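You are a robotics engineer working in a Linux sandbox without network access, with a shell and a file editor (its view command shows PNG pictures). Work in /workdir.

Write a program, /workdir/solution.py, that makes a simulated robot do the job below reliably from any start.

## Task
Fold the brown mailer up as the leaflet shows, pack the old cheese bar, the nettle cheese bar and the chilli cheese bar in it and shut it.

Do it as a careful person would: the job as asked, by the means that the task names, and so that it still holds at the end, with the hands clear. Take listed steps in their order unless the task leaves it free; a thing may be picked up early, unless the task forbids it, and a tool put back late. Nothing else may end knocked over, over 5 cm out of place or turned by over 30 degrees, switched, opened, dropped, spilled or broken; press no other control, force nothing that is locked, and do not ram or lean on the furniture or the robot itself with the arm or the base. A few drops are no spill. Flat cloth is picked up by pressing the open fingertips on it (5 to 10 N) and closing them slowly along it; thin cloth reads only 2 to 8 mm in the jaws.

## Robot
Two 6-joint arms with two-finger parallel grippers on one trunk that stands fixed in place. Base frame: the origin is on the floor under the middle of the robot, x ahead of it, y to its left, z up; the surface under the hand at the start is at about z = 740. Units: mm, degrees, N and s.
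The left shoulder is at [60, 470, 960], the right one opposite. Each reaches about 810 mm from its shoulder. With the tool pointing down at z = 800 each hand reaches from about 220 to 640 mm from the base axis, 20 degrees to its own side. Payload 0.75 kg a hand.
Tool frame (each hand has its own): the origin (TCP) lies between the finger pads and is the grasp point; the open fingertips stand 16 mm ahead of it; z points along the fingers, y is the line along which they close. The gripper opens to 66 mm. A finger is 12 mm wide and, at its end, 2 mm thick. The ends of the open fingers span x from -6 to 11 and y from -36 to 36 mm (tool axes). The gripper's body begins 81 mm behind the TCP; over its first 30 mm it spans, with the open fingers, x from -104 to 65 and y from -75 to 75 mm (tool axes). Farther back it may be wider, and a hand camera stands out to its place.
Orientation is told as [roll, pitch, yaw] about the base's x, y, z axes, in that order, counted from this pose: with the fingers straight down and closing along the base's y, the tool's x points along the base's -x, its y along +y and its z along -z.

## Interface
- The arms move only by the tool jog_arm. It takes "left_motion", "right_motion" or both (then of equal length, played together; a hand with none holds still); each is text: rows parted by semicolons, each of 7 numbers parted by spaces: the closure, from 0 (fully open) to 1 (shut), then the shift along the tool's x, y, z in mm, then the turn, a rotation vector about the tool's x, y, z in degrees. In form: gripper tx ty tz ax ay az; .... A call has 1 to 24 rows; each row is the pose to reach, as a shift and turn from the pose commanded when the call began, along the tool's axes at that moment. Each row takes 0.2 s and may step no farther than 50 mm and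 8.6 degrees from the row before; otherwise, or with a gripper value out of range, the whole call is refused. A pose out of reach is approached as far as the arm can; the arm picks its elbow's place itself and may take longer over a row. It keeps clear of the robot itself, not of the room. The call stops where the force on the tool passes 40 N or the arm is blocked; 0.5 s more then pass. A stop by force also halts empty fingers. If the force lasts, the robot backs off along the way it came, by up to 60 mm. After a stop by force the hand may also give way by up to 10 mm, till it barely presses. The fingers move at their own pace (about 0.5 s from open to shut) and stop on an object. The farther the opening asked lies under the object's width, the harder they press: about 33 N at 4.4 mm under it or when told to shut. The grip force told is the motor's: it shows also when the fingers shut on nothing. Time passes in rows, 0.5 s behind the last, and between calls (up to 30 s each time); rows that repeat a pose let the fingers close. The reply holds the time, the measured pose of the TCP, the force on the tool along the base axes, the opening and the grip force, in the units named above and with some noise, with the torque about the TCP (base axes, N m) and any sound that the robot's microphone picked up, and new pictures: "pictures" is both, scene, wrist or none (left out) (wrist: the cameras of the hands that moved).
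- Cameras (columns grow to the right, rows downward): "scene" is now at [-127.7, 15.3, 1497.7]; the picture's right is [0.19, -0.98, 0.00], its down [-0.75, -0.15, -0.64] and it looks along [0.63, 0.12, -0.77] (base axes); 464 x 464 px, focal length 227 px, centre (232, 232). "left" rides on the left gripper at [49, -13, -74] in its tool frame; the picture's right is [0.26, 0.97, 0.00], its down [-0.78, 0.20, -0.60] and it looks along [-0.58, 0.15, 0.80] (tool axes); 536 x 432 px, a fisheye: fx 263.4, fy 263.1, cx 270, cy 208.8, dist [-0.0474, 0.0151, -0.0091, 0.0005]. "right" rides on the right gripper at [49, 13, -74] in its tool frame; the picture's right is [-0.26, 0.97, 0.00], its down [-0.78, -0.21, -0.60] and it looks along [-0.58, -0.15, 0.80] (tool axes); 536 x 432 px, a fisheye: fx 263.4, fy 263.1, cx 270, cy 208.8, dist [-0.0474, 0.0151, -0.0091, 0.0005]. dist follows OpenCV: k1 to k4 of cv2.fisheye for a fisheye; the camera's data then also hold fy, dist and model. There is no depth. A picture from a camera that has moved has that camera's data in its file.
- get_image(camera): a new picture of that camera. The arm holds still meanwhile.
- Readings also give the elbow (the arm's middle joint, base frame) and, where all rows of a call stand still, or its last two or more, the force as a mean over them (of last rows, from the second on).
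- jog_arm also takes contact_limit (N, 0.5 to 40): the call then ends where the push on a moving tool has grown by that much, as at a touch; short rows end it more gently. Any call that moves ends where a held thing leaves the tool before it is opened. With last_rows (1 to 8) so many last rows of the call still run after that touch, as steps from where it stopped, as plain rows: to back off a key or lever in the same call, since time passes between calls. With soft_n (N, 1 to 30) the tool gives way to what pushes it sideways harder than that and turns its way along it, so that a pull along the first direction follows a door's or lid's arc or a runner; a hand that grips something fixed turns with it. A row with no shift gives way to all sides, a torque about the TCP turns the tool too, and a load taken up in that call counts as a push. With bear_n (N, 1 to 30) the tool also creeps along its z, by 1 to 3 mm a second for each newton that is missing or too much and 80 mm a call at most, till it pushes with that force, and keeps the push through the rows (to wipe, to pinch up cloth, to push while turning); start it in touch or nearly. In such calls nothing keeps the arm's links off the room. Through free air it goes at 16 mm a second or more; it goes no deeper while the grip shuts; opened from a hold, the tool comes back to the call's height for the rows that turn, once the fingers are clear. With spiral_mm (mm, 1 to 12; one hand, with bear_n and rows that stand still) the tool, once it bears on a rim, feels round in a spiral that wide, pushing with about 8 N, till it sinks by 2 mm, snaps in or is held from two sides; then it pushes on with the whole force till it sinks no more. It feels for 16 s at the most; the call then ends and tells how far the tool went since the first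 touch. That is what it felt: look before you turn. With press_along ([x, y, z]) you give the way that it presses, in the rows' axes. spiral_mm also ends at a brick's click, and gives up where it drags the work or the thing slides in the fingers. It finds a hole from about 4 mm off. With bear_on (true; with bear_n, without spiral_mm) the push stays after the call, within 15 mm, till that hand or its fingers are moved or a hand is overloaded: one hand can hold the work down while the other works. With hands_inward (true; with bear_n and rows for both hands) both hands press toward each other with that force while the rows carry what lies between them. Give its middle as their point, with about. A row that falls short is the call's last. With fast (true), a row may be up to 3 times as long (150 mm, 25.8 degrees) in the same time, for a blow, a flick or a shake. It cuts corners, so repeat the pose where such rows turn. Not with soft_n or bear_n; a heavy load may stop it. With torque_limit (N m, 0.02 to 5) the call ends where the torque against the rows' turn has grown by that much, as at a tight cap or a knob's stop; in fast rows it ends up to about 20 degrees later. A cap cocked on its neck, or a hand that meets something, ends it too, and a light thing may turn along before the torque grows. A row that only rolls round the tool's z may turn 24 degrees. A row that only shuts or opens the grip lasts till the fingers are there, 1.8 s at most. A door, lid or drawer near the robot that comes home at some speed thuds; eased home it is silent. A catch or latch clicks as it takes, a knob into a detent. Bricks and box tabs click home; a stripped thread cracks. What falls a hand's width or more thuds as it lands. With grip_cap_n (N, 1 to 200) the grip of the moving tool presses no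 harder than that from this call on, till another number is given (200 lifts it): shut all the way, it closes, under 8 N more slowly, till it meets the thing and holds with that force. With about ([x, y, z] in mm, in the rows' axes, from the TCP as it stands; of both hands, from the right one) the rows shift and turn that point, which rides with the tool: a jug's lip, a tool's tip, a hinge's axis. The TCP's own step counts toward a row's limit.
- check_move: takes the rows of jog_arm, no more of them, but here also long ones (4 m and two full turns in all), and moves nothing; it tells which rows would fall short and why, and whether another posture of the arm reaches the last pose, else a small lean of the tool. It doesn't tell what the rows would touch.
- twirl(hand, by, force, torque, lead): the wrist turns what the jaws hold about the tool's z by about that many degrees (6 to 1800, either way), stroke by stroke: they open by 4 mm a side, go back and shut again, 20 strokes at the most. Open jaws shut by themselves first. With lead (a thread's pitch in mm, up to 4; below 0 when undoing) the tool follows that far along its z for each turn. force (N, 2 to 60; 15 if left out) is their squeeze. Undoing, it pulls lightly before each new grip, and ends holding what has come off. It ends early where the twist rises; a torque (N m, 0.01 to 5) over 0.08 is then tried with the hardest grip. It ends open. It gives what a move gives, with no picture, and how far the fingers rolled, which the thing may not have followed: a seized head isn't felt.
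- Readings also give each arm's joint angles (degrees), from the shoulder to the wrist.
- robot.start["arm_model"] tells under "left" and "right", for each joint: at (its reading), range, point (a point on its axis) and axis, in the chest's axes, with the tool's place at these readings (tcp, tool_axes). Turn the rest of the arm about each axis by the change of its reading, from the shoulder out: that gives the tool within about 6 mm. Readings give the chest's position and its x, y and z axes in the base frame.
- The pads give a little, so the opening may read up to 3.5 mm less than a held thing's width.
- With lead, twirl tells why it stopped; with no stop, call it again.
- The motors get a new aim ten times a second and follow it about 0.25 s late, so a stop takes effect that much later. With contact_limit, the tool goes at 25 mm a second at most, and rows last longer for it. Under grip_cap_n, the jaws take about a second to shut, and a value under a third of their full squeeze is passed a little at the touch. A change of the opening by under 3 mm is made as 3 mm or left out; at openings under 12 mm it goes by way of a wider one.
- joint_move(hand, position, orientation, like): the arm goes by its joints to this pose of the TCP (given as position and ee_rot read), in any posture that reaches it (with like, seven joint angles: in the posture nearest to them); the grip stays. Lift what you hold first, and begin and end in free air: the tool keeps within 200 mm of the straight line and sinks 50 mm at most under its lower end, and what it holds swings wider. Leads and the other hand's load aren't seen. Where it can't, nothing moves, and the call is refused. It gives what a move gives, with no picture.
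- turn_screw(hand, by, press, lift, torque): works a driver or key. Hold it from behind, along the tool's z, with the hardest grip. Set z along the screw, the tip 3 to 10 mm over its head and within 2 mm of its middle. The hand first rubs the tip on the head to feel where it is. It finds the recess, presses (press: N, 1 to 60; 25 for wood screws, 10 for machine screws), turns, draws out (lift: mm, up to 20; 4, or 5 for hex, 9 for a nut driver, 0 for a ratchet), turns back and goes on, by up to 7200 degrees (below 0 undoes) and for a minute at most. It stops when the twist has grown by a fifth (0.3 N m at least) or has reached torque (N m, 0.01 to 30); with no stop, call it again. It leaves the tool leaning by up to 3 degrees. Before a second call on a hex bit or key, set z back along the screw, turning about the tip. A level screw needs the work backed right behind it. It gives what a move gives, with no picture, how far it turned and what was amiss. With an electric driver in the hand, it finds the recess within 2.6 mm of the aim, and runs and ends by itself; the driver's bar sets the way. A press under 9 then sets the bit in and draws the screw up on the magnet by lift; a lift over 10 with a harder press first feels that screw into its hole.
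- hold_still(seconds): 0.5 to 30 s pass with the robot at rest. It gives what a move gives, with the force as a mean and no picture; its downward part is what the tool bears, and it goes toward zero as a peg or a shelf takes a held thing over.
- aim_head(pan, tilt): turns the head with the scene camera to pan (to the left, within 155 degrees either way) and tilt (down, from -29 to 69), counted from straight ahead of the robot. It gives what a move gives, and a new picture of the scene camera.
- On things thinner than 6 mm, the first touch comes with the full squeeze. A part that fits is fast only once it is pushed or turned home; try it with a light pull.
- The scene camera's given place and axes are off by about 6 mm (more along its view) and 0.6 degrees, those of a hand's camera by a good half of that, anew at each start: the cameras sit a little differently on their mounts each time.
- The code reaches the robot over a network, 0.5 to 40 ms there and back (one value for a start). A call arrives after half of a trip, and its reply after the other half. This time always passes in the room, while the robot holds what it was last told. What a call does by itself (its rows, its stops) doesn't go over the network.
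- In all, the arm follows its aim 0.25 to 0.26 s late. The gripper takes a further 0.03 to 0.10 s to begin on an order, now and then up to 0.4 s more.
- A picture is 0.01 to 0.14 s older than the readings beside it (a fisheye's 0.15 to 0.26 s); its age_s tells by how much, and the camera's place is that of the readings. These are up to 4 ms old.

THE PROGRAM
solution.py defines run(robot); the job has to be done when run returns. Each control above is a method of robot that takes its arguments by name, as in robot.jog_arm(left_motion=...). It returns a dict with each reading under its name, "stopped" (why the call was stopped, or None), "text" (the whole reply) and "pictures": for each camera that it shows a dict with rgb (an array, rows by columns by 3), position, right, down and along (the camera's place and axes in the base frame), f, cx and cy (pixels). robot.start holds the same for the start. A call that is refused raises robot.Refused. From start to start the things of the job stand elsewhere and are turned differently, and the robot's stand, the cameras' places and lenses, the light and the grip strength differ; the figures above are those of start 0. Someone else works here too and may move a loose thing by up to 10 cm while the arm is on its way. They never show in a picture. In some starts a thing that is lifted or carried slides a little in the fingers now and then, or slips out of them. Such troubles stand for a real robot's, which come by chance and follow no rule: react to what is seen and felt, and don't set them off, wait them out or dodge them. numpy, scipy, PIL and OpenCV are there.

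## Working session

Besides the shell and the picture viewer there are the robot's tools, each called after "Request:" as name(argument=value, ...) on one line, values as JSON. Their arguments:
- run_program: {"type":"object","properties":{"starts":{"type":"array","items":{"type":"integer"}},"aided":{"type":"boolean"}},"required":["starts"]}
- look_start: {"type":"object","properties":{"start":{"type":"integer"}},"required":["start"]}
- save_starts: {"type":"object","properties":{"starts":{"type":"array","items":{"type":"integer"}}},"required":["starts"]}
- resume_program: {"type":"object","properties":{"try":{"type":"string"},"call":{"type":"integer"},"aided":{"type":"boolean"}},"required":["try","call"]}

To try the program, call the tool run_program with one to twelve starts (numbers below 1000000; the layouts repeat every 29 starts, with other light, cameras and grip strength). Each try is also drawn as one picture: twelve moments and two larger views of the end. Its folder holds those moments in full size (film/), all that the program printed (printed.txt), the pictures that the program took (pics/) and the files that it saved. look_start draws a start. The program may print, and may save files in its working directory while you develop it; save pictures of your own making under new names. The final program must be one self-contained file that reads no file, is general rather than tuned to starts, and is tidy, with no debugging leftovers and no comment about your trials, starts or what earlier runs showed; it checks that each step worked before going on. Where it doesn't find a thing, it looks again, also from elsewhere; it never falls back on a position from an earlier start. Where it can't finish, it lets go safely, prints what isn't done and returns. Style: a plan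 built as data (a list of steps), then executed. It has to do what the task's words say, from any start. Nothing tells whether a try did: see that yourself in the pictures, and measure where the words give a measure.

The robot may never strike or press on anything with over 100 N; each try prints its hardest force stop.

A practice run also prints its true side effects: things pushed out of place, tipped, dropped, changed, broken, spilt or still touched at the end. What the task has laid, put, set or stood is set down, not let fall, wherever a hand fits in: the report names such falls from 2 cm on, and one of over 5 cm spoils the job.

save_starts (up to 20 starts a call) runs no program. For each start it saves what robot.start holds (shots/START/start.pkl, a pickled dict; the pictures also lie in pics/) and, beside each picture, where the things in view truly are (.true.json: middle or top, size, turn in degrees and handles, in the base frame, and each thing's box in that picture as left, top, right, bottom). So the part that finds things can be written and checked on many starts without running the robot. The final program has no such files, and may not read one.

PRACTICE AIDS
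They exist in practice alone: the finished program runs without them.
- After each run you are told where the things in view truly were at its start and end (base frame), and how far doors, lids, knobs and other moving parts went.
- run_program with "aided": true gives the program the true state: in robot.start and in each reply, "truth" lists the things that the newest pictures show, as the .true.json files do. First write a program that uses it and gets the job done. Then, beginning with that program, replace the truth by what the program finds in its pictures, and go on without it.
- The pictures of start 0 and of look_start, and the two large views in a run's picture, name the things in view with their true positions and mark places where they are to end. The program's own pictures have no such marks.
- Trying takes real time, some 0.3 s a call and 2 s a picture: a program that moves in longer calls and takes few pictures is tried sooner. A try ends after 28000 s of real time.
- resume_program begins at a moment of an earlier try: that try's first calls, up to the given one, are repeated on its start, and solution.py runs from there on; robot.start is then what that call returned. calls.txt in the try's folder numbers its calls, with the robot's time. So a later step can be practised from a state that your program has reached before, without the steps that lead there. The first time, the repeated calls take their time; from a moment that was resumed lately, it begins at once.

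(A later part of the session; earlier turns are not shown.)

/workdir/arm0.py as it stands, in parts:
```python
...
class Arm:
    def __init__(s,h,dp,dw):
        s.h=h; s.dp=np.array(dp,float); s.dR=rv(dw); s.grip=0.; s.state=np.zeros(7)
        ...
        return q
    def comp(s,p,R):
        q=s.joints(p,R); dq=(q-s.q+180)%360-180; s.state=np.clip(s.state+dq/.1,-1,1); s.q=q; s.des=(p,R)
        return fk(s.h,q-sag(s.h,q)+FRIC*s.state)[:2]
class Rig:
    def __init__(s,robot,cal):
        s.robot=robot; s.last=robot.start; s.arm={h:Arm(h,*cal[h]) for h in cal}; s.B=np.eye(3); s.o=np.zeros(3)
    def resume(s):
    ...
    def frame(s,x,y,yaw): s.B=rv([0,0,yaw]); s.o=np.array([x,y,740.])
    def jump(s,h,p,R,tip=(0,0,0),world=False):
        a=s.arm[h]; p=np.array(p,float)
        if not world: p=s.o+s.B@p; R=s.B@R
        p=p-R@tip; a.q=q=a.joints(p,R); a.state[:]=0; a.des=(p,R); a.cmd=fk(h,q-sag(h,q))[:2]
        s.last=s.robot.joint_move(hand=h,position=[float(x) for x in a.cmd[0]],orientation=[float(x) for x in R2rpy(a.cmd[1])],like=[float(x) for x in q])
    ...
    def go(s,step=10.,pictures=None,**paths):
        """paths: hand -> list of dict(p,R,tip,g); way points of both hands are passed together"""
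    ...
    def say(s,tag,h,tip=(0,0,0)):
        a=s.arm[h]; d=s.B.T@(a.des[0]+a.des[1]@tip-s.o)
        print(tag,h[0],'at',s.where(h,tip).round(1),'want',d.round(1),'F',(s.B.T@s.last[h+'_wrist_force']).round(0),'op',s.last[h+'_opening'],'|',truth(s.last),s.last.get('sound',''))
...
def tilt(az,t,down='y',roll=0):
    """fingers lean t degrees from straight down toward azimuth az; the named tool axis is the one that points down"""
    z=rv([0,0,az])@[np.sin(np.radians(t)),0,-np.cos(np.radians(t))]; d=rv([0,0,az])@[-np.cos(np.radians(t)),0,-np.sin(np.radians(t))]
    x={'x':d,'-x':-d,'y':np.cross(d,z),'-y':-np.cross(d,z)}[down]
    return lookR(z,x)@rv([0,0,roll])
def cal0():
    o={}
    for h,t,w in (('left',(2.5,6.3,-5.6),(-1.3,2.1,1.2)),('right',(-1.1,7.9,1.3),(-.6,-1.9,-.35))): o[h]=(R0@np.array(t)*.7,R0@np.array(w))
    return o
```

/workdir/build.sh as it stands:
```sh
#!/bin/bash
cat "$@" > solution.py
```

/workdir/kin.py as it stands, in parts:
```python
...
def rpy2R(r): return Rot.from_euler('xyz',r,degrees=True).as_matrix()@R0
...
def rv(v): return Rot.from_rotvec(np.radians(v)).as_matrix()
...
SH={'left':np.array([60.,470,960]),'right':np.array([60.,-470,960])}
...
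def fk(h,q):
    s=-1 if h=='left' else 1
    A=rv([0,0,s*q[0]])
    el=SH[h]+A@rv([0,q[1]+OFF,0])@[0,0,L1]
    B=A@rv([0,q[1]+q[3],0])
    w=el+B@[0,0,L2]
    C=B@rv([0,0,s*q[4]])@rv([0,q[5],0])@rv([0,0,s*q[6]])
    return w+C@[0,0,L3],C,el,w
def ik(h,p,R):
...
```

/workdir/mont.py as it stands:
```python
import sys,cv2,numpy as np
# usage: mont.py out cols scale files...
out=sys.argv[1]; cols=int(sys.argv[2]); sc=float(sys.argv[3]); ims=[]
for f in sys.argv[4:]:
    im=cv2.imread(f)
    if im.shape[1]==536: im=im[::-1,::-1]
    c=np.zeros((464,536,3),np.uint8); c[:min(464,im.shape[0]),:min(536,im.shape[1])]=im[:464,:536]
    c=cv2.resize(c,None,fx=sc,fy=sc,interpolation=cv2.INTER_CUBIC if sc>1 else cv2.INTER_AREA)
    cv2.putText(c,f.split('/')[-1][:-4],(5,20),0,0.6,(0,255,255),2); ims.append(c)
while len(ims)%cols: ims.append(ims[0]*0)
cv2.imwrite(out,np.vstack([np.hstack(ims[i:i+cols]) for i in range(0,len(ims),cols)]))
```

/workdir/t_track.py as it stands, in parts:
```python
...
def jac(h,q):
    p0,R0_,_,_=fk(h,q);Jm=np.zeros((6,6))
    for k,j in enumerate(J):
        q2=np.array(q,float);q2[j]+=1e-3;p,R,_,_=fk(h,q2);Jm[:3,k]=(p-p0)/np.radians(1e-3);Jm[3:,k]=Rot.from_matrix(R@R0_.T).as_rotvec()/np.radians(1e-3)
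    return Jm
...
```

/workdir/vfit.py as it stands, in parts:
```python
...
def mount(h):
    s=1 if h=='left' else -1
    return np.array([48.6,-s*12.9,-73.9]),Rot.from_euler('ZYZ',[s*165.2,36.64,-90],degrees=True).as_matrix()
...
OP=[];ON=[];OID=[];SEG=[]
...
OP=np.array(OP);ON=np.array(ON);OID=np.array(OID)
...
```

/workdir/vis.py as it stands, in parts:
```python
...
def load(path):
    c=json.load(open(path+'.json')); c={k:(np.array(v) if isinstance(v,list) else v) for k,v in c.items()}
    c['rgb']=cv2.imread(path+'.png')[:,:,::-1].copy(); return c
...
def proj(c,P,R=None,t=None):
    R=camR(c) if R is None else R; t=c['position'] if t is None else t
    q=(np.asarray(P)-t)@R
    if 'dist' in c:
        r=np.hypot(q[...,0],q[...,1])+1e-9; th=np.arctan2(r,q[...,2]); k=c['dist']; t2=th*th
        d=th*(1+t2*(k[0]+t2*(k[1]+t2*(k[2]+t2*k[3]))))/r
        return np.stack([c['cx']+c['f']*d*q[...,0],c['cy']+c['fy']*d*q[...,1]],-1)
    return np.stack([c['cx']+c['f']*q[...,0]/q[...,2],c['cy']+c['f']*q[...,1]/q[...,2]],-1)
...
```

```bash
cd /workdir; cat > t_cal2.py <<'EOF'
from vfit import *
out=pickle.load(open('tmp/calfit.pkl','rb'))
J=[0,1,3,4,5,6]
def axes(h,q):
    p,C,el,w=fk(h,q);s=-1 if h=='left' else 1;A=rv([0,0,s*q[0]]);B=A@rv([0,q[1]+q[3],0])
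    return [(np.array([0,0,s*1.]),SH[h]),(A[:,1],SH[h]),(A[:,1],el),(s*B[:,2],w),(B@rv([0,0,s*q[4]])[:,1],w),(s*C[:,2],w)],p,C,el,w
def feats(h,d):
    q=ik(h,d['p'],d['R']);ax,p,C,el,w=axes(h,q);F={}
    tw=lambda a,o:np.r_[np.cross(a,p-o)*np.pi/180,a]
    com=w+C@[-8,0,90]
    qc=ik(h,*d['cmd'])
    for k,(a,o) in enumerate(ax):
        F[f'off{k}']=tw(a,o)
        ms=[(com,.75)]+([(w*.6+el*.4,.6)] if k<=2 else [])+([(el*.6+SH[h]*.4,.8)] if k<=1 else [])
        g=sum(np.cross(c-o,[0,0,-9.81*m])@a/1000 for c,m in ms)
        if k: F[f'grav{k}']=tw(a,o)*g
        if k>=3: F[f'sgn{k}']=tw(a,o)*np.tanh(g/.03)
        F[f'lin{k}']=tw(a,o)*(q[J[k]]-[45*1,30,80,0,70,0][k])/57.3
        F[f'err{k}']=tw(a,o)*(q-qc)[J[k]]
    for k in range(3):
        e=np.eye(3)[k];F[f'bt{k}']=np.r_[e,0,0,0];F[f'br{k}']=tw(e,SH[h]);F[f'tt{k}']=np.r_[C[:,k],0,0,0];F[f'tr{k}']=tw(C[:,k],p)
    return F
def system(h,D,mt,mR,B,o,names):
    A=[];b=[]
    for d in D:
        F=feats(h,d);M=np.array([F[n] for n in names]).T
        def uv(x):
            Rt=rv(x[3:])@d['Rt'];pt=d['pt']+x[:3];return (proj(d['c'],OP[d['ok']]@B.T+o,Rt@mR,pt+Rt@mt)*d['n']).sum(1)
        u0=uv(np.zeros(6));Jm=np.array([(uv(e*.01)-u0)/.01 for e in np.eye(6)]).T
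        cov=np.linalg.inv(Jm.T@Jm)*1.0+np.diag([.3,.3,.3,.05,.05,.05])**2;W=np.linalg.cholesky(np.linalg.inv(cov)).T
        y=np.r_[d['pt']-d['p'],np.degrees(Rot.from_matrix(d['Rt']@d['R'].T).as_rotvec())]
        A.append((M,W));b.append(y)
    return A,b
def fit(A,b,pri,idx):
    M=np.vstack([A[i][1]@A[i][0] for i in idx]+[np.diag(1/pri)]);y=np.r_[np.concatenate([A[i][1]@b[i] for i in idx]),0*pri]
    return np.linalg.lstsq(M,y,rcond=None)[0]
base=['bt0','bt1','br2']
sets={'off':base+[f'off{k}' for k in range(6)]}
sets['grav']=sets['off']+[f'grav{k}' for k in (1,2,3,4)]
sets['sgn']=sets['grav']+['sgn3','sgn4','sgn5']
sets['sgn+tool']=sets['sgn']+['tr0','tr1','tt0','tt1','tt2']
sets['+base']=sets['sgn+tool']+['bt2','br0','br1']
sets['+lin']=sets['+base']+[f'lin{k}' for k in range(6)]
sets['+err']=sets['+base']+[f'err{k}' for k in range(6)]
if __name__=='__main__':
  for nm,names in sets.items():
    print(nm,names[-6:])
    for (st,h),(D,mt,mR,B,o) in out.items():
        D=[d for d in D if d['sd']<.8];A,b=system(h,D,mt,mR,B,o,names);pri=np.array([3. if n[1]=='t' else 1.5 for n in names])
        x=fit(A,b,pri,range(len(D)));E=np.array([b[i]-A[i][0]@fit(A,b,pri,[j for j in range(len(D)) if j!=i]) for i in range(len(D))])
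        print('  ',st,h[0],'LOO',np.sqrt((E**2).mean(0)),x if nm in('sgn','+base') else x[-6:])
EOF
python3 t_cal2.py
```

```text
off ['off0', 'off1', 'off2', 'off3', 'off4', 'off5']
   0 l LOO [1.07 1.02 1.02 0.26 0.24 0.18] [-0.14 -0.45  0.54  2.03  0.78  0.1 ]
   0 r LOO [1.12 1.04 0.75 0.2  0.19 0.15] [ 0.49 -0.29  0.59 -1.71 -1.67  1.47]
   19 l LOO [1.06 0.89 1.   0.19 0.32 0.14] [ 0.03 -0.02 -0.09  0.66 -0.47  5.56]
   19 r LOO [1.76 1.18 1.44 0.36 0.43 0.2 ] [ 0.28 -0.61  0.39  0.44  2.   -0.03]
grav ['off4', 'off5', 'grav1', 'grav2', 'grav3', 'grav4']
   0 l LOO [0.85 1.04 1.   0.26 0.25 0.19] [ 0.79  0.03  0.04 -0.2   0.01 -0.32]
   0 r LOO [1.16 1.01 0.51 0.18 0.18 0.15] [-1.64  1.43  0.08 -0.2   0.31  0.41]
   19 l LOO [1.04 0.93 0.96 0.22 0.3  0.15] [-0.45  5.55  0.04 -0.14  0.28  0.02]
   19 r LOO [1.41 1.23 1.35 0.38 0.42 0.22] [ 2.11 -0.09  0.09 -0.43  0.25  0.27]
sgn ['grav2', 'grav3', 'grav4', 'sgn3', 'sgn4', 'sgn5']
   0 l LOO [0.85 1.05 1.01 0.26 0.26 0.18] [ 6.84  4.04  0.17 -0.17 -0.66  1.07  2.07  0.79  0.03  0.03 -0.19 -0.21 -0.35  0.06  0.   -0.08]
   0 r LOO [1.16 1.01 0.51 0.18 0.18 0.16] [ 2.02  0.58  0.48  0.48 -0.93  1.29 -1.64 -1.62  1.42  0.08 -0.22  0.32  0.32  0.    0.02  0.08]
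   19 l LOO [1.06 0.93 0.97 0.22 0.31 0.13] [ 0.77  0.09 -0.02  0.02 -0.4   0.44  0.68 -0.45  5.55  0.04 -0.14  0.1   0.06  0.05 -0.01 -0.07]
   19 r LOO [1.34 1.24 1.34 0.4  0.44 0.21] [11.99 -3.27  0.25  0.25 -1.19  1.7   0.59  2.14 -0.16  0.08 -0.44  1.59 -0.52 -0.29  0.17  0.14]
sgn+tool ['sgn5', 'tr0', 'tr1', 'tt0', 'tt1', 'tt2']
   0 l LOO [0.67 0.79 1.08 0.28 0.23 0.16] [-0.07  0.1   0.05 -0.9   0.2  -0.76]
   0 r LOO [0.86 0.8  0.54 0.17 0.18 0.15] [ 0.06  0.08  0.01 -0.78  0.33 -1.64]
   19 l LOO [0.86 0.59 0.66 0.17 0.21 0.08] [-0.07  0.15  0.23 -0.94  0.26 -1.61]
   19 r LOO [1.03 0.83 1.42 0.21 0.42 0.14] [ 0.05 -0.14 -0.38 -0.78  0.06 -1.04]
+base ['tt0', 'tt1', 'tt2', 'bt2', 'br0', 'br1']
   0 l LOO [0.51 0.59 0.96 0.2  0.17 0.13] [ 4.81  2.48  0.33 -0.33 -0.44  0.46  1.78  0.66 -0.21  0.02  0.    0.12  0.21  0.01 -0.03 -0.11  0.11  0.01 -0.99  0.25  0.28  2.23 -0.23  0.47]
   0 r LOO [0.67 0.63 0.48 0.12 0.19 0.15] [-0.87  0.63  0.39  0.39 -0.18  0.28 -1.71 -1.57  1.27  0.02 -0.09 -0.18  0.24  0.02 -0.03  0.05  0.08  0.   -0.77  0.22 -0.56  3.2  -0.37  0.29]
   19 l LOO [0.72 0.42 0.52 0.14 0.18 0.07] [-1.6  -0.38  0.09 -0.09  0.02 -0.16  0.44 -0.4   5.42  0.01 -0.12 -0.32  0.08  0.04 -0.   -0.03  0.14  0.18 -0.72  0.32 -0.76  2.04  0.05  0.5 ]
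   19 r LOO [0.79 0.43 0.86 0.18 0.26 0.12] [ 8.67 -1.26 -0.01 -0.01 -1.73  0.17  0.04  2.17 -0.52  0.05 -0.05 -0.53  0.43  0.04 -0.08  0.   -0.02 -0.35 -0.99  0.01 -0.08  1.81 -0.41  1.36]
+lin ['lin0', 'lin1', 'lin2', 'lin3', 'lin4', 'lin5']
   0 l LOO [0.54 0.61 0.91 0.18 0.18 0.14] [-0.08 -0.08  0.22 -0.23  0.05 -0.  ]
   0 r LOO [0.7  0.61 0.5  0.11 0.17 0.17] [ 0.05  0.09  0.22 -0.15  0.14  0.01]
   19 l LOO [0.69 0.34 0.46 0.13 0.18 0.09] [ 0.06 -0.05  0.36 -0.08  0.13  0.02]
   19 r LOO [0.86 0.48 0.87 0.17 0.25 0.15] [-0.08  0.18  0.36 -0.05  0.12 -0.02]
+err ['err0', 'err1', 'err2', 'err3', 'err4', 'err5']
   0 l LOO [0.55 0.59 0.96 0.19 0.17 0.14] [ 0.03 -0.02 -0.02 -0.06 -0.02 -0.22]
   0 r LOO [0.68 0.62 0.49 0.12 0.19 0.16] [-0.09 -0.01 -0.02 -0.07 -0.09  0.04]
   19 l LOO [0.72 0.42 0.54 0.14 0.18 0.07] [ 0.04 -0.02 -0.02 -0.    0.08 -0.02]
   19 r LOO [0.75 0.49 0.9  0.18 0.26 0.14] [ 0.2   0.01 -0.02  0.11 -0.18  0.03]
```

```bash
cd /workdir
cat > t_cal3.py <<'EOF'
from t_cal2 import *
names=['bt0','bt1','bt2','br0','br1','br2']+[f'off{k}' for k in range(6)]+['tt0','tt1','tt2','tr0','tr1']
C={}
for (st,h),(D,mt,mR,B,o) in out.items():
    D=[d for d in D if d['sd']<.8];A,b=system(h,D,mt,mR,B,o,names);pri=np.array([3,3,3,.7,.7,.7,1,1,1,3,3,5,1,1,1,.3,.3])
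    x=fit(A,b,pri,range(len(D)));E=np.array([b[i]-A[i][0]@x for i in range(len(D))]);print(st,h,np.sqrt((E**2).mean(0)),x)
    t0,Rm=mount(h)
    C.setdefault(st,{})[h]=[round(float(v),3) for v in np.r_[x,mt-t0,np.degrees(Rot.from_matrix(Rm.T@mR).as_rotvec())]]
open('caldata.py','w').write('CAL='+repr(C)+'\n')
EOF
python3 t_cal3.py; python3 - <<'EOF'
s=open('/workdir/arm0.py').read()
a=s.index("    def __init__(s,h,dp,dw)");b=s.index("    def comp(s,p,R)")
s=s[:a]+'''    def __init__(s,h,c):
        c=np.array(c,float); s.h=h; s.grip=0.; s.state=np.zeros(7)
        s.bt=c[:3]; s.br=rv(c[3:6]); s.off=np.insert(c[6:12],2,0); s.tt=c[12:15]; s.tr=rv([c[15],c[16],0])
    def true(s,q):
        p,R=fk(s.h,q+s.off)[:2]; return SH[s.h]+s.br@(p+R@s.tt-SH[s.h])+s.bt,s.br@R@s.tr
    def read(s,r): return s.true(ik(s.h,np.array(r[s.h+'_position']),rpy2R(r[s.h+'_ee_rot'])))
    def joints(s,p,R):
        Rm=s.br.T@R@s.tr.T; q=ik(s.h,SH[s.h]+s.br.T@(p-s.bt-SH[s.h])-Rm@s.tt,Rm)
        if q is None: raise RuntimeError('unreachable %s %s'%(s.h,p))
        return q-s.off
'''+s[b:]
s=s.replace("Arm(h,*cal[h])","Arm(h,cal[h])")
s=s[:s.index("def cal0")]
open('/workdir/arm0.py','w').write(s)
EOF
cat > e1.py <<'EOF'
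def run(robot):
    r=Rig(robot,CAL[19]); r.frame(370,39,-5)
    T=(4.5,0,16); TR=(4.5,-33,16)
    r.jump('right',(0,-250,60),tilt(90,55,'-y'),TR)
    r.jump('left',(0,-10,80),tilt(-80,25,'x'),T)
    r.go(left=[dict(p=(0,-10,20),tip=T,g=.9)],right=[dict(p=(0,-240,15),tip=TR)]); r.say('a','left',T); r.say('a','right',TR)
    for z in (5,2,0,-2):
        r.go(step=3,left=[dict(p=(0,-10,z*2+1),tip=T)],right=[dict(p=(0,-240,z),tip=TR)]); r.say('a','left',T); r.say('a','right',TR)
    for y in (-230,-226,-222,-218,-214):
        r.go(step=2,right=[dict(p=(0,y,-2),tip=TR)],pictures='wrist'); r.say('b','right',TR)
    for y,z in ((-214,5),(-212,15),(-206,30)):
        r.go(step=2,right=[dict(p=(0,y,z),tip=TR)],pictures='wrist'); r.say('b','right',TR)
    robot.get_image(camera='left')
EOF
./build.sh kin.py caldata.py arm0.py e1.py
```

```text
0 left [0.47 0.52 0.83 0.18 0.14 0.13] [ 4.4   2.64  2.58 -0.14  0.53  0.22 -0.45 -0.33  0.33  1.76  0.68 -0.22 -0.95  0.25  0.25  0.12  0.01]
0 right [0.62 0.58 0.44 0.11 0.17 0.13] [-0.89  0.67  3.57 -0.3   0.27  0.25  0.51  0.01  0.06 -1.72 -1.62  1.27 -0.78  0.25 -0.49  0.07  0.  ]
19 left [0.67 0.38 0.49 0.13 0.17 0.06] [-1.37 -0.34  2.2  -0.06  0.41  0.05 -0.11  0.17 -0.43  0.44 -0.44  5.43 -0.72  0.26 -0.51  0.13  0.18]
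19 right [0.68 0.39 0.82 0.14 0.26 0.11] [ 8.31 -1.71  2.89 -0.13  1.05 -0.   -0.01 -0.8  -0.11  0.1   2.14 -0.52 -0.99  0.02  0.12 -0.03 -0.34]
```

Request:
run_program(starts=[19], aided=true)

```text
start 19: the program ran to its end; ended at 21 s after 16 calls; force stops 0; side effects: cheese mailer is still touched; picture: runs/010_start19/film.png
truly, at the start (base frame, mm): brown mailer middle [370.0, 39.0, 741.0], turned -95.0 degrees; old cheese bar middle [411.0, 369.0, 749.0], turned -141.0 degrees; brown mailer inside top [374.0, 39.0, 743.0], turned -95.0 degrees; nettle cheese bar middle [654.0, 180.0, 749.0], turned -92.0 degrees; chilli cheese bar middle [436.0, -393.0, 749.0], turned 121.0 degrees; brown mailer left inner wall middle [387.0, 236.0, 741.0], turned to 0.0 degrees (shut 90.0, open 0.0); brown mailer left wall top middle [384.0, 204.0, 741.0], turned to 0.0 degrees (shut 90.0, open 0.0); brown mailer left outer wall middle [382.0, 172.0, 741.0], turned to -0.0 degrees (shut 90.0, open 0.0); brown mailer left back ear middle [468.0, 157.0, 741.0], turned to 0.0 degrees (shut 90.0, open 0.0); brown mailer left front ear middle [294.0, 172.0, 741.0], turned to -0.0 degrees (shut 90.0, open 0.0); brown mailer right wall top middle [356.0, -126.0, 741.0], turned to 0.0 degrees (shut 90.0, open 0.0); brown mailer right inner wall middle [353.0, -158.0, 741.0], turned to 0.0 degrees (shut 90.0, open 0.0); brown mailer right outer wall middle [359.0, -93.0, 741.0], turned to -0.0 degrees (shut 90.0, open 0.0); brown mailer right front ear middle [272.0, -79.0, 741.0], turned to -0.0 degrees (shut 90.0, open 0.0); brown mailer left lid wing middle [556.0, 137.0, 741.0], turned to 0.0 degrees (shut 90.0, open 0.0); brown mailer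 right back ear middle [446.0, -94.0, 741.0], turned to 0.0 degrees (shut 90.0, open 0.0)
truly, at the end (base frame, mm): brown mailer middle [376.0, 46.0, 741.0], turned -95.0 degrees; old cheese bar middle [411.0, 369.0, 749.0], turned -141.0 degrees; brown mailer inside top [380.0, 46.0, 743.0], turned -95.0 degrees; nettle cheese bar middle [654.0, 180.0, 749.0], turned -92.0 degrees; chilli cheese bar middle [436.0, -393.0, 749.0], turned 121.0 degrees; brown mailer right inner wall middle [358.0, -151.0, 744.0], turned to 1.3 degrees (shut 90.0, open 0.0); brown mailer right wall top middle [361.0, -119.0, 742.0], turned to 1.3 degrees (shut 90.0, open 0.0); brown mailer front wall middle [288.0, 54.0, 742.0], turned to 0.0 degrees (shut 90.0, open 0.0); brown mailer back wall middle [465.0, 38.0, 741.0], turned to 0.0 degrees (shut 90.0, open 0.0); brown mailer right outer wall middle [364.0, -86.0, 742.0], turned to 0.8 degrees (shut 90.0, open 0.0); brown mailer right front ear middle [278.0, -72.0, 742.0], turned to 0.0 degrees (shut 90.0, open 0.0); brown mailer right back ear middle [452.0, -87.0, 742.0], turned to 0.0 degrees (shut 90.0, open 0.0); brown mailer left outer wall middle [388.0, 178.0, 742.0], turned to 0.0 degrees (shut 90.0, open 0.0); brown mailer left front ear middle [301.0, 179.0, 742.0], turned to 0.0 degrees (shut 90.0, open 0.0); brown mailer left back ear middle [474.0, 164.0, 742.0], turned to 0.0 degrees (shut 90.0, open 0.0); brown mailer lid middle [551.0, 30.0, 741.0], turned to -0.0 degrees (shut 90.0, open 0.0)
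truly, parts that move: brown mailer left inner wall turns from 90 (shut) to 0 (open) degrees: 0 at the start, 0 to 0 on the way, 0 at the end; brown mailer left wall top turns from 90 (shut) to 0 (open) degrees: 0 at the start, 0 to 0 on the way, -0 at the end; brown mailer left outer wall turns from 90 (shut) to 0 (open) degrees: -0 at the start, -0 to -0 on the way, 0 at the end; brown mailer left back ear turns from 90 (shut) to 0 (open) degrees: 0 at the start, 0 to 0 on the way, 0 at the end; brown mailer left front ear turns from 90 (shut) to 0 (open) degrees: -0 at the start, -0 to -0 on the way, 0 at the end; brown mailer right wall top turns from 90 (shut) to 0 (open) degrees: 0 at the start, 0 to 1.3 on the way, 1.3 at the end; brown mailer right inner wall turns from 90 (shut) to 0 (open) degrees: 0 at the start, 0 to 1.3 on the way, 1.3 at the end; brown mailer right outer wall turns from 90 (shut) to 0 (open) degrees: -0 at the start, -0 to 0.9 on the way, 0.8 at the end
a l at [  0.6 -10.1  22.6] want [ -0. -10.  20.] F [ 2. -1.  3.] op 6.8 | M370,39,741 y-5 t0 
a r at [   0.8 -239.3   16.6] want [   0. -240.   15.] F [-4. -2.  4.] op 66.0 | M370,39,741 y-5 t0 
a l at [  0.2 -10.1  12.6] want [ -0. -10.  11.] F [-1.  1.  3.] op 6.8 | M370,39,741 y-5 t0 
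a r at [   1.8 -237.9    6.3] want [   0. -240.    5.] F [-4. -2.  5.] op 66.0 | M370,39,741 y-5 t0 
a l at [-0.6 -8.9  6.1] want [ -0. -10.   5.] F [-5.  6.  6.] op 6.8 | M370,39,741 y-5 t0 
a r at [   2.  -238.     3.7] want [   0. -240.    2.] F [-4. -2.  5.] op 66.0 | M370,39,741 y-5 t0 
a l at [  1.9 -11.3   6.3] want [ -0. -10.   1.] F [-6.  6.  7.] op 6.9 | M371,37,742 y-5 t0 
a r at [   2.3 -237.9    3.3] want [   0. -240.    0.] F [-5. -5. 10.] op 65.5 | M371,37,742 y-5 t0 
a l at [  3.8 -12.6   6. ] want [ -0. -10.  -3.] F [-6.  6. 10.] op 6.8 | M373,35,741 y-5 t0 
a r at [   2.3 -237.8    2.9] want [   0. -240.   -2.] F [-9. -9. 15.] op 64.9 | M373,35,741 y-5 t0 
b r at [   5.1 -235.2    2.8] want [  -0. -230.   -2.] F [ -9. -15.  20.] op 64.3 | M373,35,741 y-5 t0 
b r at [   8.1 -231.2    2.8] want [   0. -226.   -2.] F [ -9. -15.  20.] op 64.7 | M373,35,741 y-5 t0 
b r at [  13.3 -227.8    2.8] want [   0. -222.   -2.] F [-3. -9. 14.] op 65.1 | M374,38,741 y-5 t0 
b r at [  14.5 -224.3    2.9] want [  -0. -218.   -2.] F [-3. -9. 11.] op 65.1 | M375,41,741 y-5 t0 
b r at [  14.7 -220.6    2.9] want [  -0. -214.   -2.] F [ -3. -11.  14.] op 65.2 | M376,45,741 y-5 t0 
b r at [   2.3 -218.9    3.6] want [  -0. -214.    5.] F [ 4. -1. -7.] op 66.0 | M376,46,741 y-5 t0 
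b r at [  -1.4 -213.4   13.1] want [   0. -212.   15.] F [ 2.  2. -6.] op 66.0 | M376,46,741 y-5 t0 riw=1 row=1 rwt=1 
b r at [ 2.000e-01 -2.066e+02  2.880e+01] want [   0. -206.   30.] F [ 0. -1. -6.] op 66.0 | M376,46,741 y-5 t0 riw=1 row=1 rwt=1
```

```bash
cd /workdir; python3 mont.py tmp/a.png 3 1.2 $(ls runs/010_start19/pics/*_right.png | sed -n '2p;4p;6p;7p;8p') $(ls runs/010_start19/pics/*_left.png | tail -1)
```

```text
(no output)
```

View /workdir/tmp/a.png

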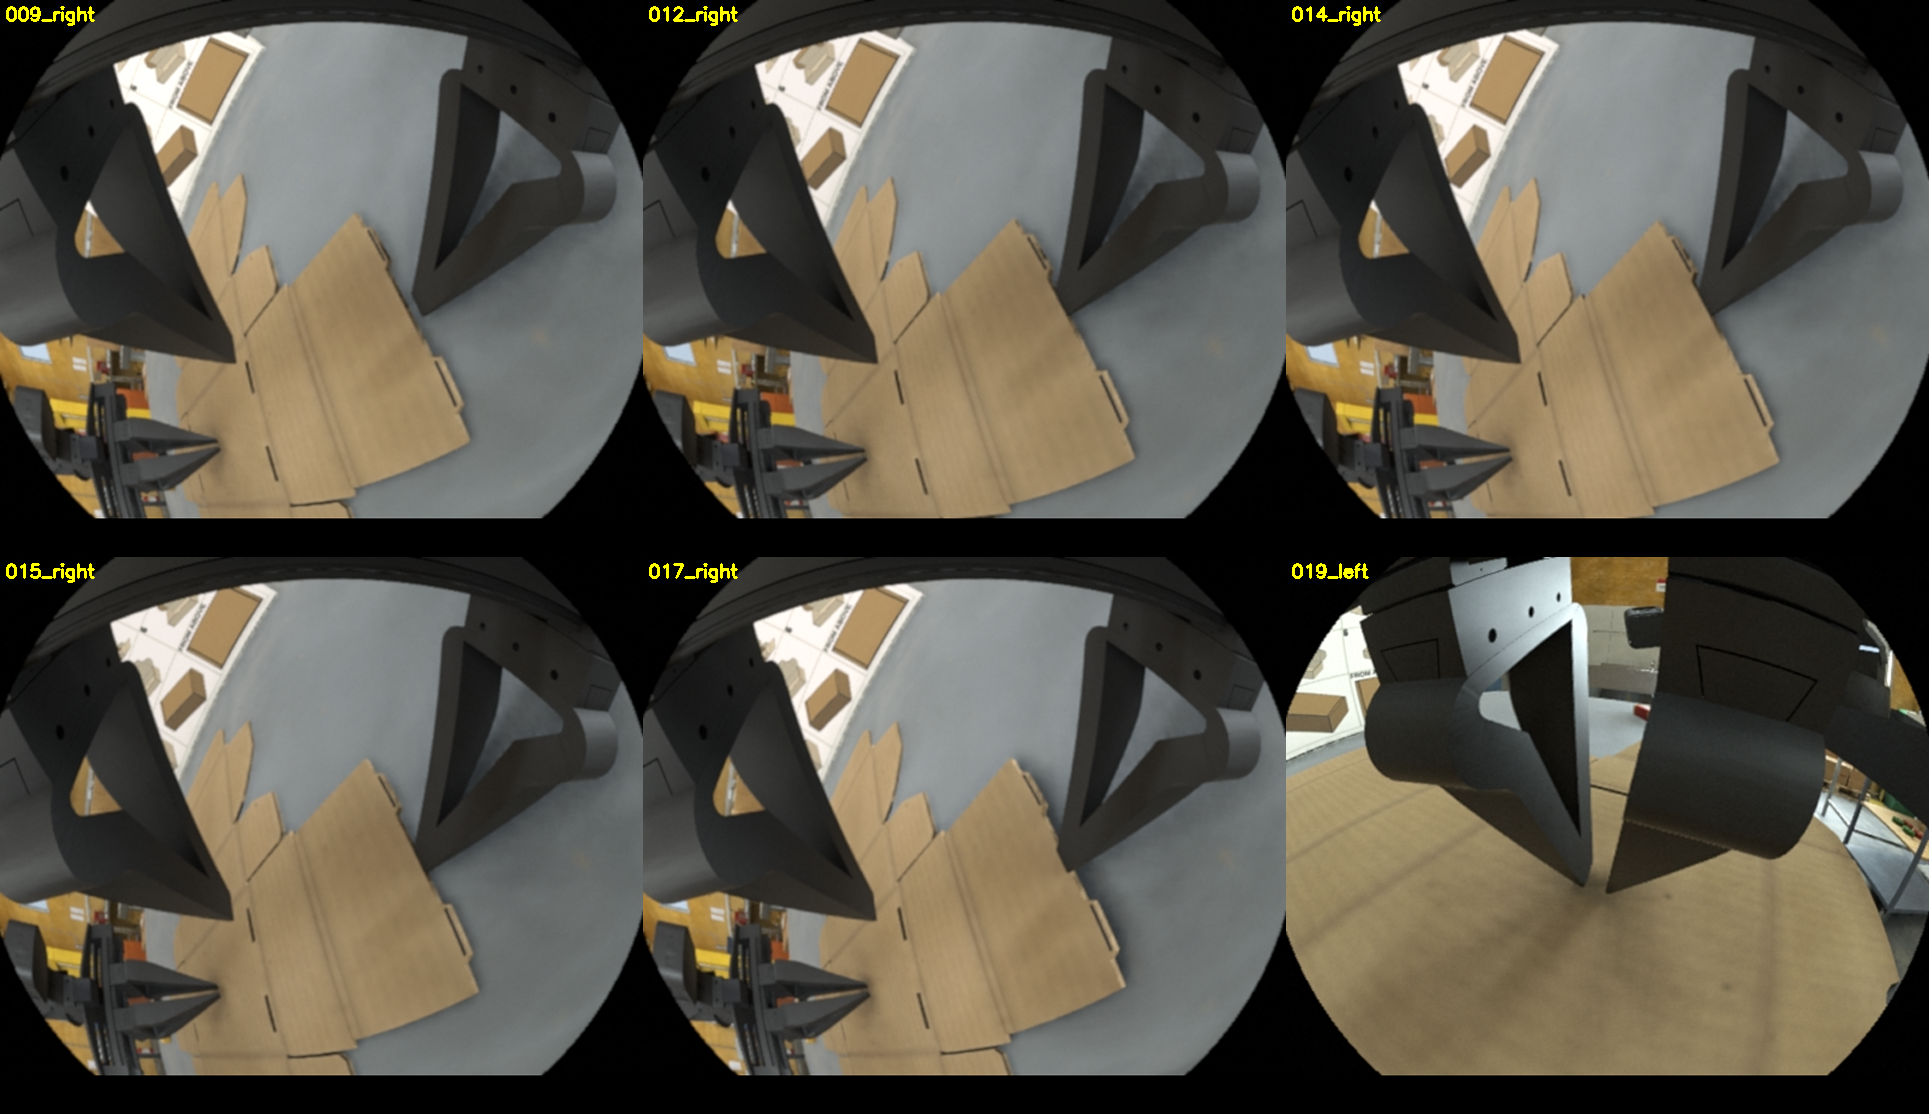

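```bash
cd /workdir; cat >> caldata.py <<'EOF'
for _s in CAL.values():
    for _v in _s.values(): _v[2]-=3
np.set_printoptions(suppress=True)
EOF
cat > e1.py <<'EOF'
def run(robot):
    r=Rig(robot,CAL[19]); r.frame(370,39,-5)
    T=(4.5,0,16); TR=(4.5,-33,16)
    r.jump('right',(0,-250,60),tilt(90,55,'-y'),TR)
    r.jump('left',(0,10,80),tilt(-80,25,'x'),T)
    r.go(left=[dict(p=(0,10,20),tip=T,g=.9)],right=[dict(p=(0,-233,15),tip=TR)],pictures='wrist')
    r.go(step=3,left=[dict(p=(0,10,-14),tip=T)],right=[dict(p=(0,-233,-1.5),tip=TR)]); r.say('a','left',T); r.say('a','right',TR)
    r.go(step=2,right=[dict(p=(0,-220,-1),tip=TR)]); r.say('b','right',TR); r.say('a','left',T)
    for a in (4,8,14,20,30,40):
        L=124.5-7
        r.go(step=2,right=[dict(p=(0,-103-L*np.cos(np.radians(a)),124.5*np.sin(np.radians(a))),tip=TR)]); r.say('c%d'%a,'right',TR)
    r.say('a','left',T)
    robot.get_image(camera='right')
    r.go(step=4,right=[dict(d=(0,-25,0),tip=TR)],pictures='wrist'); r.say('d','right',TR)
    r.last=robot.hold_still(seconds=5); r.say('d','right',TR)
EOF
./build.sh kin.py caldata.py arm0.py e1.py
```

```text
(no output)
```

Request:
run_program(starts=[19], aided=true)

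```text
start 19: the program ran to its end; ended at 31 s after 14 calls; force stops 0; side effects: cheese mailer is still touched; picture: runs/011_start19/film.png
truly, at the start (base frame, mm): brown mailer middle [370.0, 39.0, 741.0], turned -95.0 degrees; old cheese bar middle [411.0, 369.0, 749.0], turned -141.0 degrees; brown mailer inside top [374.0, 39.0, 743.0], turned -95.0 degrees; nettle cheese bar middle [654.0, 180.0, 749.0], turned -92.0 degrees; chilli cheese bar middle [436.0, -393.0, 749.0], turned 121.0 degrees; brown mailer left inner wall middle [387.0, 236.0, 741.0], turned to 0.0 degrees (shut 90.0, open 0.0); brown mailer left wall top middle [384.0, 204.0, 741.0], turned to 0.0 degrees (shut 90.0, open 0.0); brown mailer left outer wall middle [382.0, 172.0, 741.0], turned to -0.0 degrees (shut 90.0, open 0.0); brown mailer left back ear middle [468.0, 157.0, 741.0], turned to 0.0 degrees (shut 90.0, open 0.0); brown mailer left front ear middle [294.0, 172.0, 741.0], turned to -0.0 degrees (shut 90.0, open 0.0); brown mailer right wall top middle [356.0, -126.0, 741.0], turned to 0.0 degrees (shut 90.0, open 0.0); brown mailer right inner wall middle [353.0, -158.0, 741.0], turned to 0.0 degrees (shut 90.0, open 0.0); brown mailer right outer wall middle [359.0, -93.0, 741.0], turned to -0.0 degrees (shut 90.0, open 0.0); brown mailer right front ear middle [272.0, -79.0, 741.0], turned to -0.0 degrees (shut 90.0, open 0.0); brown mailer left lid wing middle [556.0, 137.0, 741.0], turned to 0.0 degrees (shut 90.0, open 0.0); brown mailer right back ear middle [446.0, -94.0, 741.0], turned to 0.0 degrees (shut 90.0, open 0.0)
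truly, at the end (base frame, mm): brown mailer middle [378.0, 33.0, 741.0], turned -94.0 degrees; old cheese bar middle [411.0, 369.0, 749.0], turned -141.0 degrees; brown mailer inside top [382.0, 33.0, 743.0], turned -94.0 degrees; nettle cheese bar middle [654.0, 180.0, 749.0], turned -92.0 degrees; chilli cheese bar middle [436.0, -393.0, 749.0], turned 121.0 degrees; brown mailer front wall middle [290.0, 40.0, 742.0], turned to 0.0 degrees (shut 90.0, open 0.0); brown mailer back wall middle [467.0, 27.0, 741.0], turned to 0.0 degrees (shut 90.0, open 0.0); brown mailer right inner wall middle [363.0, -164.0, 742.0], turned to 0.1 degrees (shut 90.0, open 0.0); brown mailer left outer wall middle [388.0, 166.0, 742.0], turned to 0.1 degrees (shut 90.0, open 0.0); brown mailer right wall top middle [365.0, -132.0, 742.0], turned to -0.1 degrees (shut 90.0, open 0.0); brown mailer right outer wall middle [368.0, -99.0, 742.0], turned to 0.0 degrees (shut 90.0, open 0.0); brown mailer left front ear middle [301.0, 166.0, 742.0], turned to 0.0 degrees (shut 90.0, open 0.0); brown mailer left back ear middle [475.0, 152.0, 742.0], turned to 0.0 degrees (shut 90.0, open 0.0); brown mailer left wall top middle [391.0, 199.0, 742.0], turned to -0.0 degrees (shut 90.0, open 0.0); brown mailer right front ear middle [282.0, -85.0, 742.0], turned to 0.0 degrees (shut 90.0, open 0.0); brown mailer right back ear middle [455.0, -99.0, 742.0], turned to 0.0 degrees (shut 90.0, open 0.0)
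truly, parts that move: brown mailer left inner wall turns from 90 (shut) to 0 (open) degrees: 0 at the start, 0 to 0 on the way, 0 at the end; brown mailer left wall top turns from 90 (shut) to 0 (open) degrees: 0 at the start, 0 to 0 on the way, -0 at the end; brown mailer left outer wall turns from 90 (shut) to 0 (open) degrees: -0 at the start, -0 to 0.1 on the way, 0.1 at the end; brown mailer left back ear turns from 90 (shut) to 0 (open) degrees: 0 at the start, 0 to 0 on the way, 0 at the end; brown mailer left front ear turns from 90 (shut) to 0 (open) degrees: -0 at the start, -0 to -0 on the way, 0 at the end; brown mailer right wall top turns from 90 (shut) to 0 (open) degrees: 0 at the start, -0.1 to 0 on the way, -0.1 at the end; brown mailer right inner wall turns from 90 (shut) to 0 (open) degrees: 0 at the start, 0 to 0.1 on the way, 0.1 at the end; brown mailer right outer wall turns from 90 (shut) to 0 (open) degrees: -0 at the start, -0 to -0 on the way, 0 at the end
a l at [6.  4.4 2.7] want [  0.  10. -14.] F [-11.  12.  23.] op 6.9 | M374,33,741 y-5 t0 
a r at [   1.9 -231.4    2.4] want [  -0.  -233.    -1.5] F [-6. -5. 11.] op 65.5 | M374,33,741 y-5 t0 
b r at [   6.1 -228.8    2.1] want [  -0. -220.   -1.] F [-12. -18.  18.] op 65.1 | M377,35,741 y-4 t0 
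a l at [8.7 5.3 2.7] want [  0.  10. -14.] F [-9. 11. 22.] op 6.8 | M377,35,741 y-4 t0 
c4 r at [  -0.5 -220.8    6.5] want [   0.  -220.2    8.7] F [ 5.  3. -7.] op 66.0 | M377,35,741 y-4 t0 
c8 r at [  -0.6 -219.9   16.6] want [  -0.  -219.4   17.3] F [ 4.  3. -7.] op 66.0 | M377,35,741 y-4 t0 
c14 r at [  -0.9 -218.5   28.9] want [   0.  -217.    30.1] F [ 4.  2. -7.] op 66.0 | M378,35,741 y-4 t0 
c20 r at [  -1.1 -214.4   41.1] want [   0.  -213.4   42.6] F [-1. -2. -6.] op 66.0 | M378,34,741 y-4 t0 
c30 r at [   0.4 -204.9   62. ] want [   0.  -204.8   62.3] F [-0. -0. -6.] op 66.0 | M378,34,741 y-4 t0 
c40 r at [   0.3 -194.4   80.3] want [  -0. -193.   80.] F [ 1. -0. -6.] op 66.0 | M378,34,741 y-4 t0 
a l at [9.8 3.5 2.7] want [  0.  10. -14.] F [-7.  6. 19.] op 6.9 | M378,34,741 y-4 t0 
d r at [  -0.9 -217.5   81.5] want [  -0. -218.   80.] F [ 5.  4. -5.] op 66.0 | M378,34,741 y-4 t0 
d r at [  -2.  -218.    81.9] want [  -0. -218.   80.] F [ 5.  3. -5.] op 66.0 | M378,33,741 y-4 t0
```

```bash
cd /workdir; cat > t_k.py <<'EOF'
from kin import *
import pickle
from t_track import jac,J
print('-----')
for st in (0,3):
  log=pickle.load(open(f'runs/007_start{st}/track.pkl','rb'))[1:]
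  for h in ('left','right'):
    A=[];b=[]
    for c,r in log:
        q=np.array(r[h+'_joint angles']);qm=ik(h,np.array(r[h+'_position']),rpy2R(r[h+'_ee_rot']));e=np.radians(qm-ik(h,*c[h]))[J];Jm=jac(h,q);Jm[:3]/=1000
        if abs(q[5])<35: continue
        G=np.linalg.inv(Jm.T);A.append(np.c_[G*e,G*Jm[2]][:3]);b.append(r[h+'_wrist_force'])
    A=np.vstack(A);b=np.concatenate(b);x=np.linalg.lstsq(A,b,rcond=1e-6)[0];print(st,h,x.round(1),(b-A@x).std().round(2),b.std().round(2))
EOF
python3 t_k.py | sed -n '/-----/,$p'
```

```text
-----
0 left [ 29.8 113.2  76.5  13.5  18.4 -13.6  -0.    3.7   1.2  -0.5  -1.5   0. ] 1.41 3.36
0 right [  9.6 104.5  78.8  11.9  16.3  -6.9   0.    2.8   2.5   5.9   5.2  -0. ] 1.3 3.61
3 left [ 28.  106.1  91.1 -35.4  -7.9  -4.2  -0.    2.7   2.2  -3.    1.2   0. ] 1.42 3.67
3 right [  6.9 112.2  77.5 -29.8  26.6  10.4   0.    3.5   1.3  -0.6   0.4  -0. ] 1.32 4.02
```

```bash
cd /workdir; cat > e1.py <<'EOF'
def run(robot):
    r=Rig(robot,CAL[19]); r.frame(370,39,-5)
    T=(4.5,0,16); log=[]
    for p,R in (((100,-230),tilt(90,0,'y')),((120,-260),tilt(60,30,'x'))):
        r.jump('right',(*p,50),R,T)
        r.go(right=[dict(p=(*p,6),tip=T,g=.9)])
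        for d in ((0,0,-3),(0,0,-8),(0,0,-14),(5,0,-14),(0,5,-14),(-5,0,-14),(0,-5,-14),(-8,-8,-14),(-4,4,-18),(0,0,-10),(0,0,10)):
            r.go(step=4,right=[dict(p=(p[0]+d[0],p[1]+d[1],d[2]),tip=T)]); log.append((r.arm['right'].cmd,r.last)); r.say('k','right',T)
        r.go(right=[dict(p=(*p,70),tip=T,g=0)])
    pickle.dump(log,open('k.pkl','wb'))
EOF
./build.sh kin.py caldata.py arm0.py e1.py
```

```text
(no output)
```

Request:
run_program(starts=[19])

```text
start 19: the program crashed; ended at 26 s after 20 calls; force stops 1, the hardest at 40 N; side effects: none; picture: runs/012_start19/film.png
truly, at the start (base frame, mm): brown mailer middle [370.0, 39.0, 741.0], turned -95.0 degrees; old cheese bar middle [411.0, 369.0, 749.0], turned -141.0 degrees; brown mailer inside top [374.0, 39.0, 743.0], turned -95.0 degrees; nettle cheese bar middle [654.0, 180.0, 749.0], turned -92.0 degrees; chilli cheese bar middle [436.0, -393.0, 749.0], turned 121.0 degrees; brown mailer left inner wall middle [387.0, 236.0, 741.0], turned to 0.0 degrees (shut 90.0, open 0.0); brown mailer left wall top middle [384.0, 204.0, 741.0], turned to 0.0 degrees (shut 90.0, open 0.0); brown mailer left outer wall middle [382.0, 172.0, 741.0], turned to -0.0 degrees (shut 90.0, open 0.0); brown mailer left back ear middle [468.0, 157.0, 741.0], turned to 0.0 degrees (shut 90.0, open 0.0); brown mailer left front ear middle [294.0, 172.0, 741.0], turned to -0.0 degrees (shut 90.0, open 0.0); brown mailer right wall top middle [356.0, -126.0, 741.0], turned to 0.0 degrees (shut 90.0, open 0.0); brown mailer right inner wall middle [353.0, -158.0, 741.0], turned to 0.0 degrees (shut 90.0, open 0.0); brown mailer right outer wall middle [359.0, -93.0, 741.0], turned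 to -0.0 degrees (shut 90.0, open 0.0); brown mailer right front ear middle [272.0, -79.0, 741.0], turned to -0.0 degrees (shut 90.0, open 0.0); brown mailer left lid wing middle [556.0, 137.0, 741.0], turned to 0.0 degrees (shut 90.0, open 0.0); brown mailer right back ear middle [446.0, -94.0, 741.0], turned to 0.0 degrees (shut 90.0, open 0.0)
truly, at the end (base frame, mm): brown mailer middle [370.0, 39.0, 741.0], turned -95.0 degrees; old cheese bar middle [411.0, 369.0, 749.0], turned -141.0 degrees; brown mailer inside top [374.0, 39.0, 743.0], turned -95.0 degrees; nettle cheese bar middle [654.0, 180.0, 749.0], turned -92.0 degrees; chilli cheese bar middle [436.0, -393.0, 749.0], turned 121.0 degrees; brown mailer right inner wall middle [353.0, -158.0, 741.0], turned to 0.0 degrees (shut 90.0, open 0.0); brown mailer right back ear middle [446.0, -94.0, 741.0], turned to 0.0 degrees (shut 90.0, open 0.0); brown mailer right lid wing middle [536.0, -90.0, 741.0], turned to 0.0 degrees (shut 90.0, open 0.0); brown mailer right wall top middle [356.0, -126.0, 741.0], turned to 0.0 degrees (shut 90.0, open 0.0); brown mailer right outer wall middle [359.0, -93.0, 741.0], turned to -0.0 degrees (shut 90.0, open 0.0); brown mailer right front ear middle [272.0, -79.0, 741.0], turned to -0.0 degrees (shut 90.0, open 0.0); brown mailer back wall middle [458.0, 31.0, 741.0], turned to -0.0 degrees (shut 90.0, open 0.0); brown mailer lid middle [545.0, 24.0, 741.0], turned to -0.0 degrees (shut 90.0, open 0.0); brown mailer left inner wall middle [387.0, 236.0, 741.0], turned to 0.0 degrees (shut 90.0, open 0.0); brown mailer left wall top middle [384.0, 204.0, 741.0], turned to 0.0 degrees (shut 90.0, open 0.0); brown mailer left outer wall middle [382.0, 172.0, 741.0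], turned to -0.0 degrees (shut 90.0, open 0.0)
truly, parts that move: brown mailer left inner wall turns from 90 (shut) to 0 (open) degrees: 0 at the start, 0 to 0 on the way, 0 at the end; brown mailer left wall top turns from 90 (shut) to 0 (open) degrees: 0 at the start, 0 to 0 on the way, 0 at the end; brown mailer left outer wall turns from 90 (shut) to 0 (open) degrees: -0 at the start, -0 to -0 on the way, -0 at the end; brown mailer left back ear turns from 90 (shut) to 0 (open) degrees: 0 at the start, 0 to 0 on the way, 0 at the end; brown mailer left front ear turns from 90 (shut) to 0 (open) degrees: -0 at the start, -0 to -0 on the way, -0 at the end; brown mailer right wall top turns from 90 (shut) to 0 (open) degrees: 0 at the start, 0 to 0 on the way, 0 at the end; brown mailer right inner wall turns from 90 (shut) to 0 (open) degrees: 0 at the start, 0 to 0 on the way, 0 at the end; brown mailer right outer wall turns from 90 (shut) to 0 (open) degrees: -0 at the start, -0 to -0 on the way, -0 at the end
k r at [ 100.1 -230.5   -1.7] want [ 100. -230.   -3.] F [-1. -1.  5.] op 5.8 |  
k r at [ 100.1 -230.4   -1.8] want [ 100. -230.   -8.] F [-7. -6. 15.] op 5.6 |  
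k r at [ 100.5 -230.5   -2.1] want [ 100. -230.  -14.] F [-11. -10.  25.] op 5.6 |  
k r at [ 100.6 -229.5   -2.2] want [ 105. -230.  -14.] F [-19. -15.  27.] op 3.7 |  
k r at [ 100.7 -229.1   -2.3] want [ 100. -225.  -14.] F [-9. -9. 26.] op 3.4 |  
k r at [ 100.3 -228.3   -1.8] want [  95. -230.  -14.] F [ 1.  0. 13.] op 6.7 |  
k r at [ 100.2 -228.4   -1.8] want [ 100. -235.  -14.] F [-11.  -6.  14.] op 6.6 |  
k r at [ 100.  -228.8   -1.5] want [  92. -238.  -14.] F [8. 7. 7.] op 5.4 |  
k r at [ 100.5 -227.9   -2.2] want [  96. -226.  -18.] F [-17. -15.  30.] op 7.4 |  
k r at [ 103.6 -228.2   -0.7] want [ 100. -230.  -10.] F [-6. -5.  2.] op 5.9 |  
k r at [ 101.9 -229.7    9.1] want [ 100. -230.   10.] F [ 6.  6. -6.] op 5.9 |  
k r at [ 122.5 -259.1    1.4] want [ 120. -260.   -3.] F [-8. -7. 11.] op 6.0 |  
k r at [ 124.6 -258.2    1.4] want [ 120. -260.   -8.] F [-12. -10.  22.] op 6.6 |  
k r at [ 127.  -257.3    1.1] want [ 120. -260.  -14.] F [-18. -14.  31.] op 7.0 |  
STOP stopped in row 2 (right hand): the force on the tool passed its limit at 40 N (the readings are from after the stop); the commanded pose is now the measured one
Traceback (most recent call last):
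  File "solution.py", line 124, in run
    r.go(step=4,right=[dict(p=(p[0]+d[0],p[1]+d[1],d[2]),tip=T)]); log.append((r.arm['right'].cmd,r.last)); r.say('k','right',T)
    ~~~~^^^^^^^^^^^^^^^^^^^^^^^^^^^^^^^^^^^^^^^^^^^^^^^^^^^^^^^^^
  File "solution.py", line 100, in go
    if s.last['stopped']: print('STOP',s.last['stopped']); raise RuntimeError('stopped')
                                                           ^^^^^^^^^^^^^^^^^^^^^^^^^^^^^
RuntimeError: stopped
```

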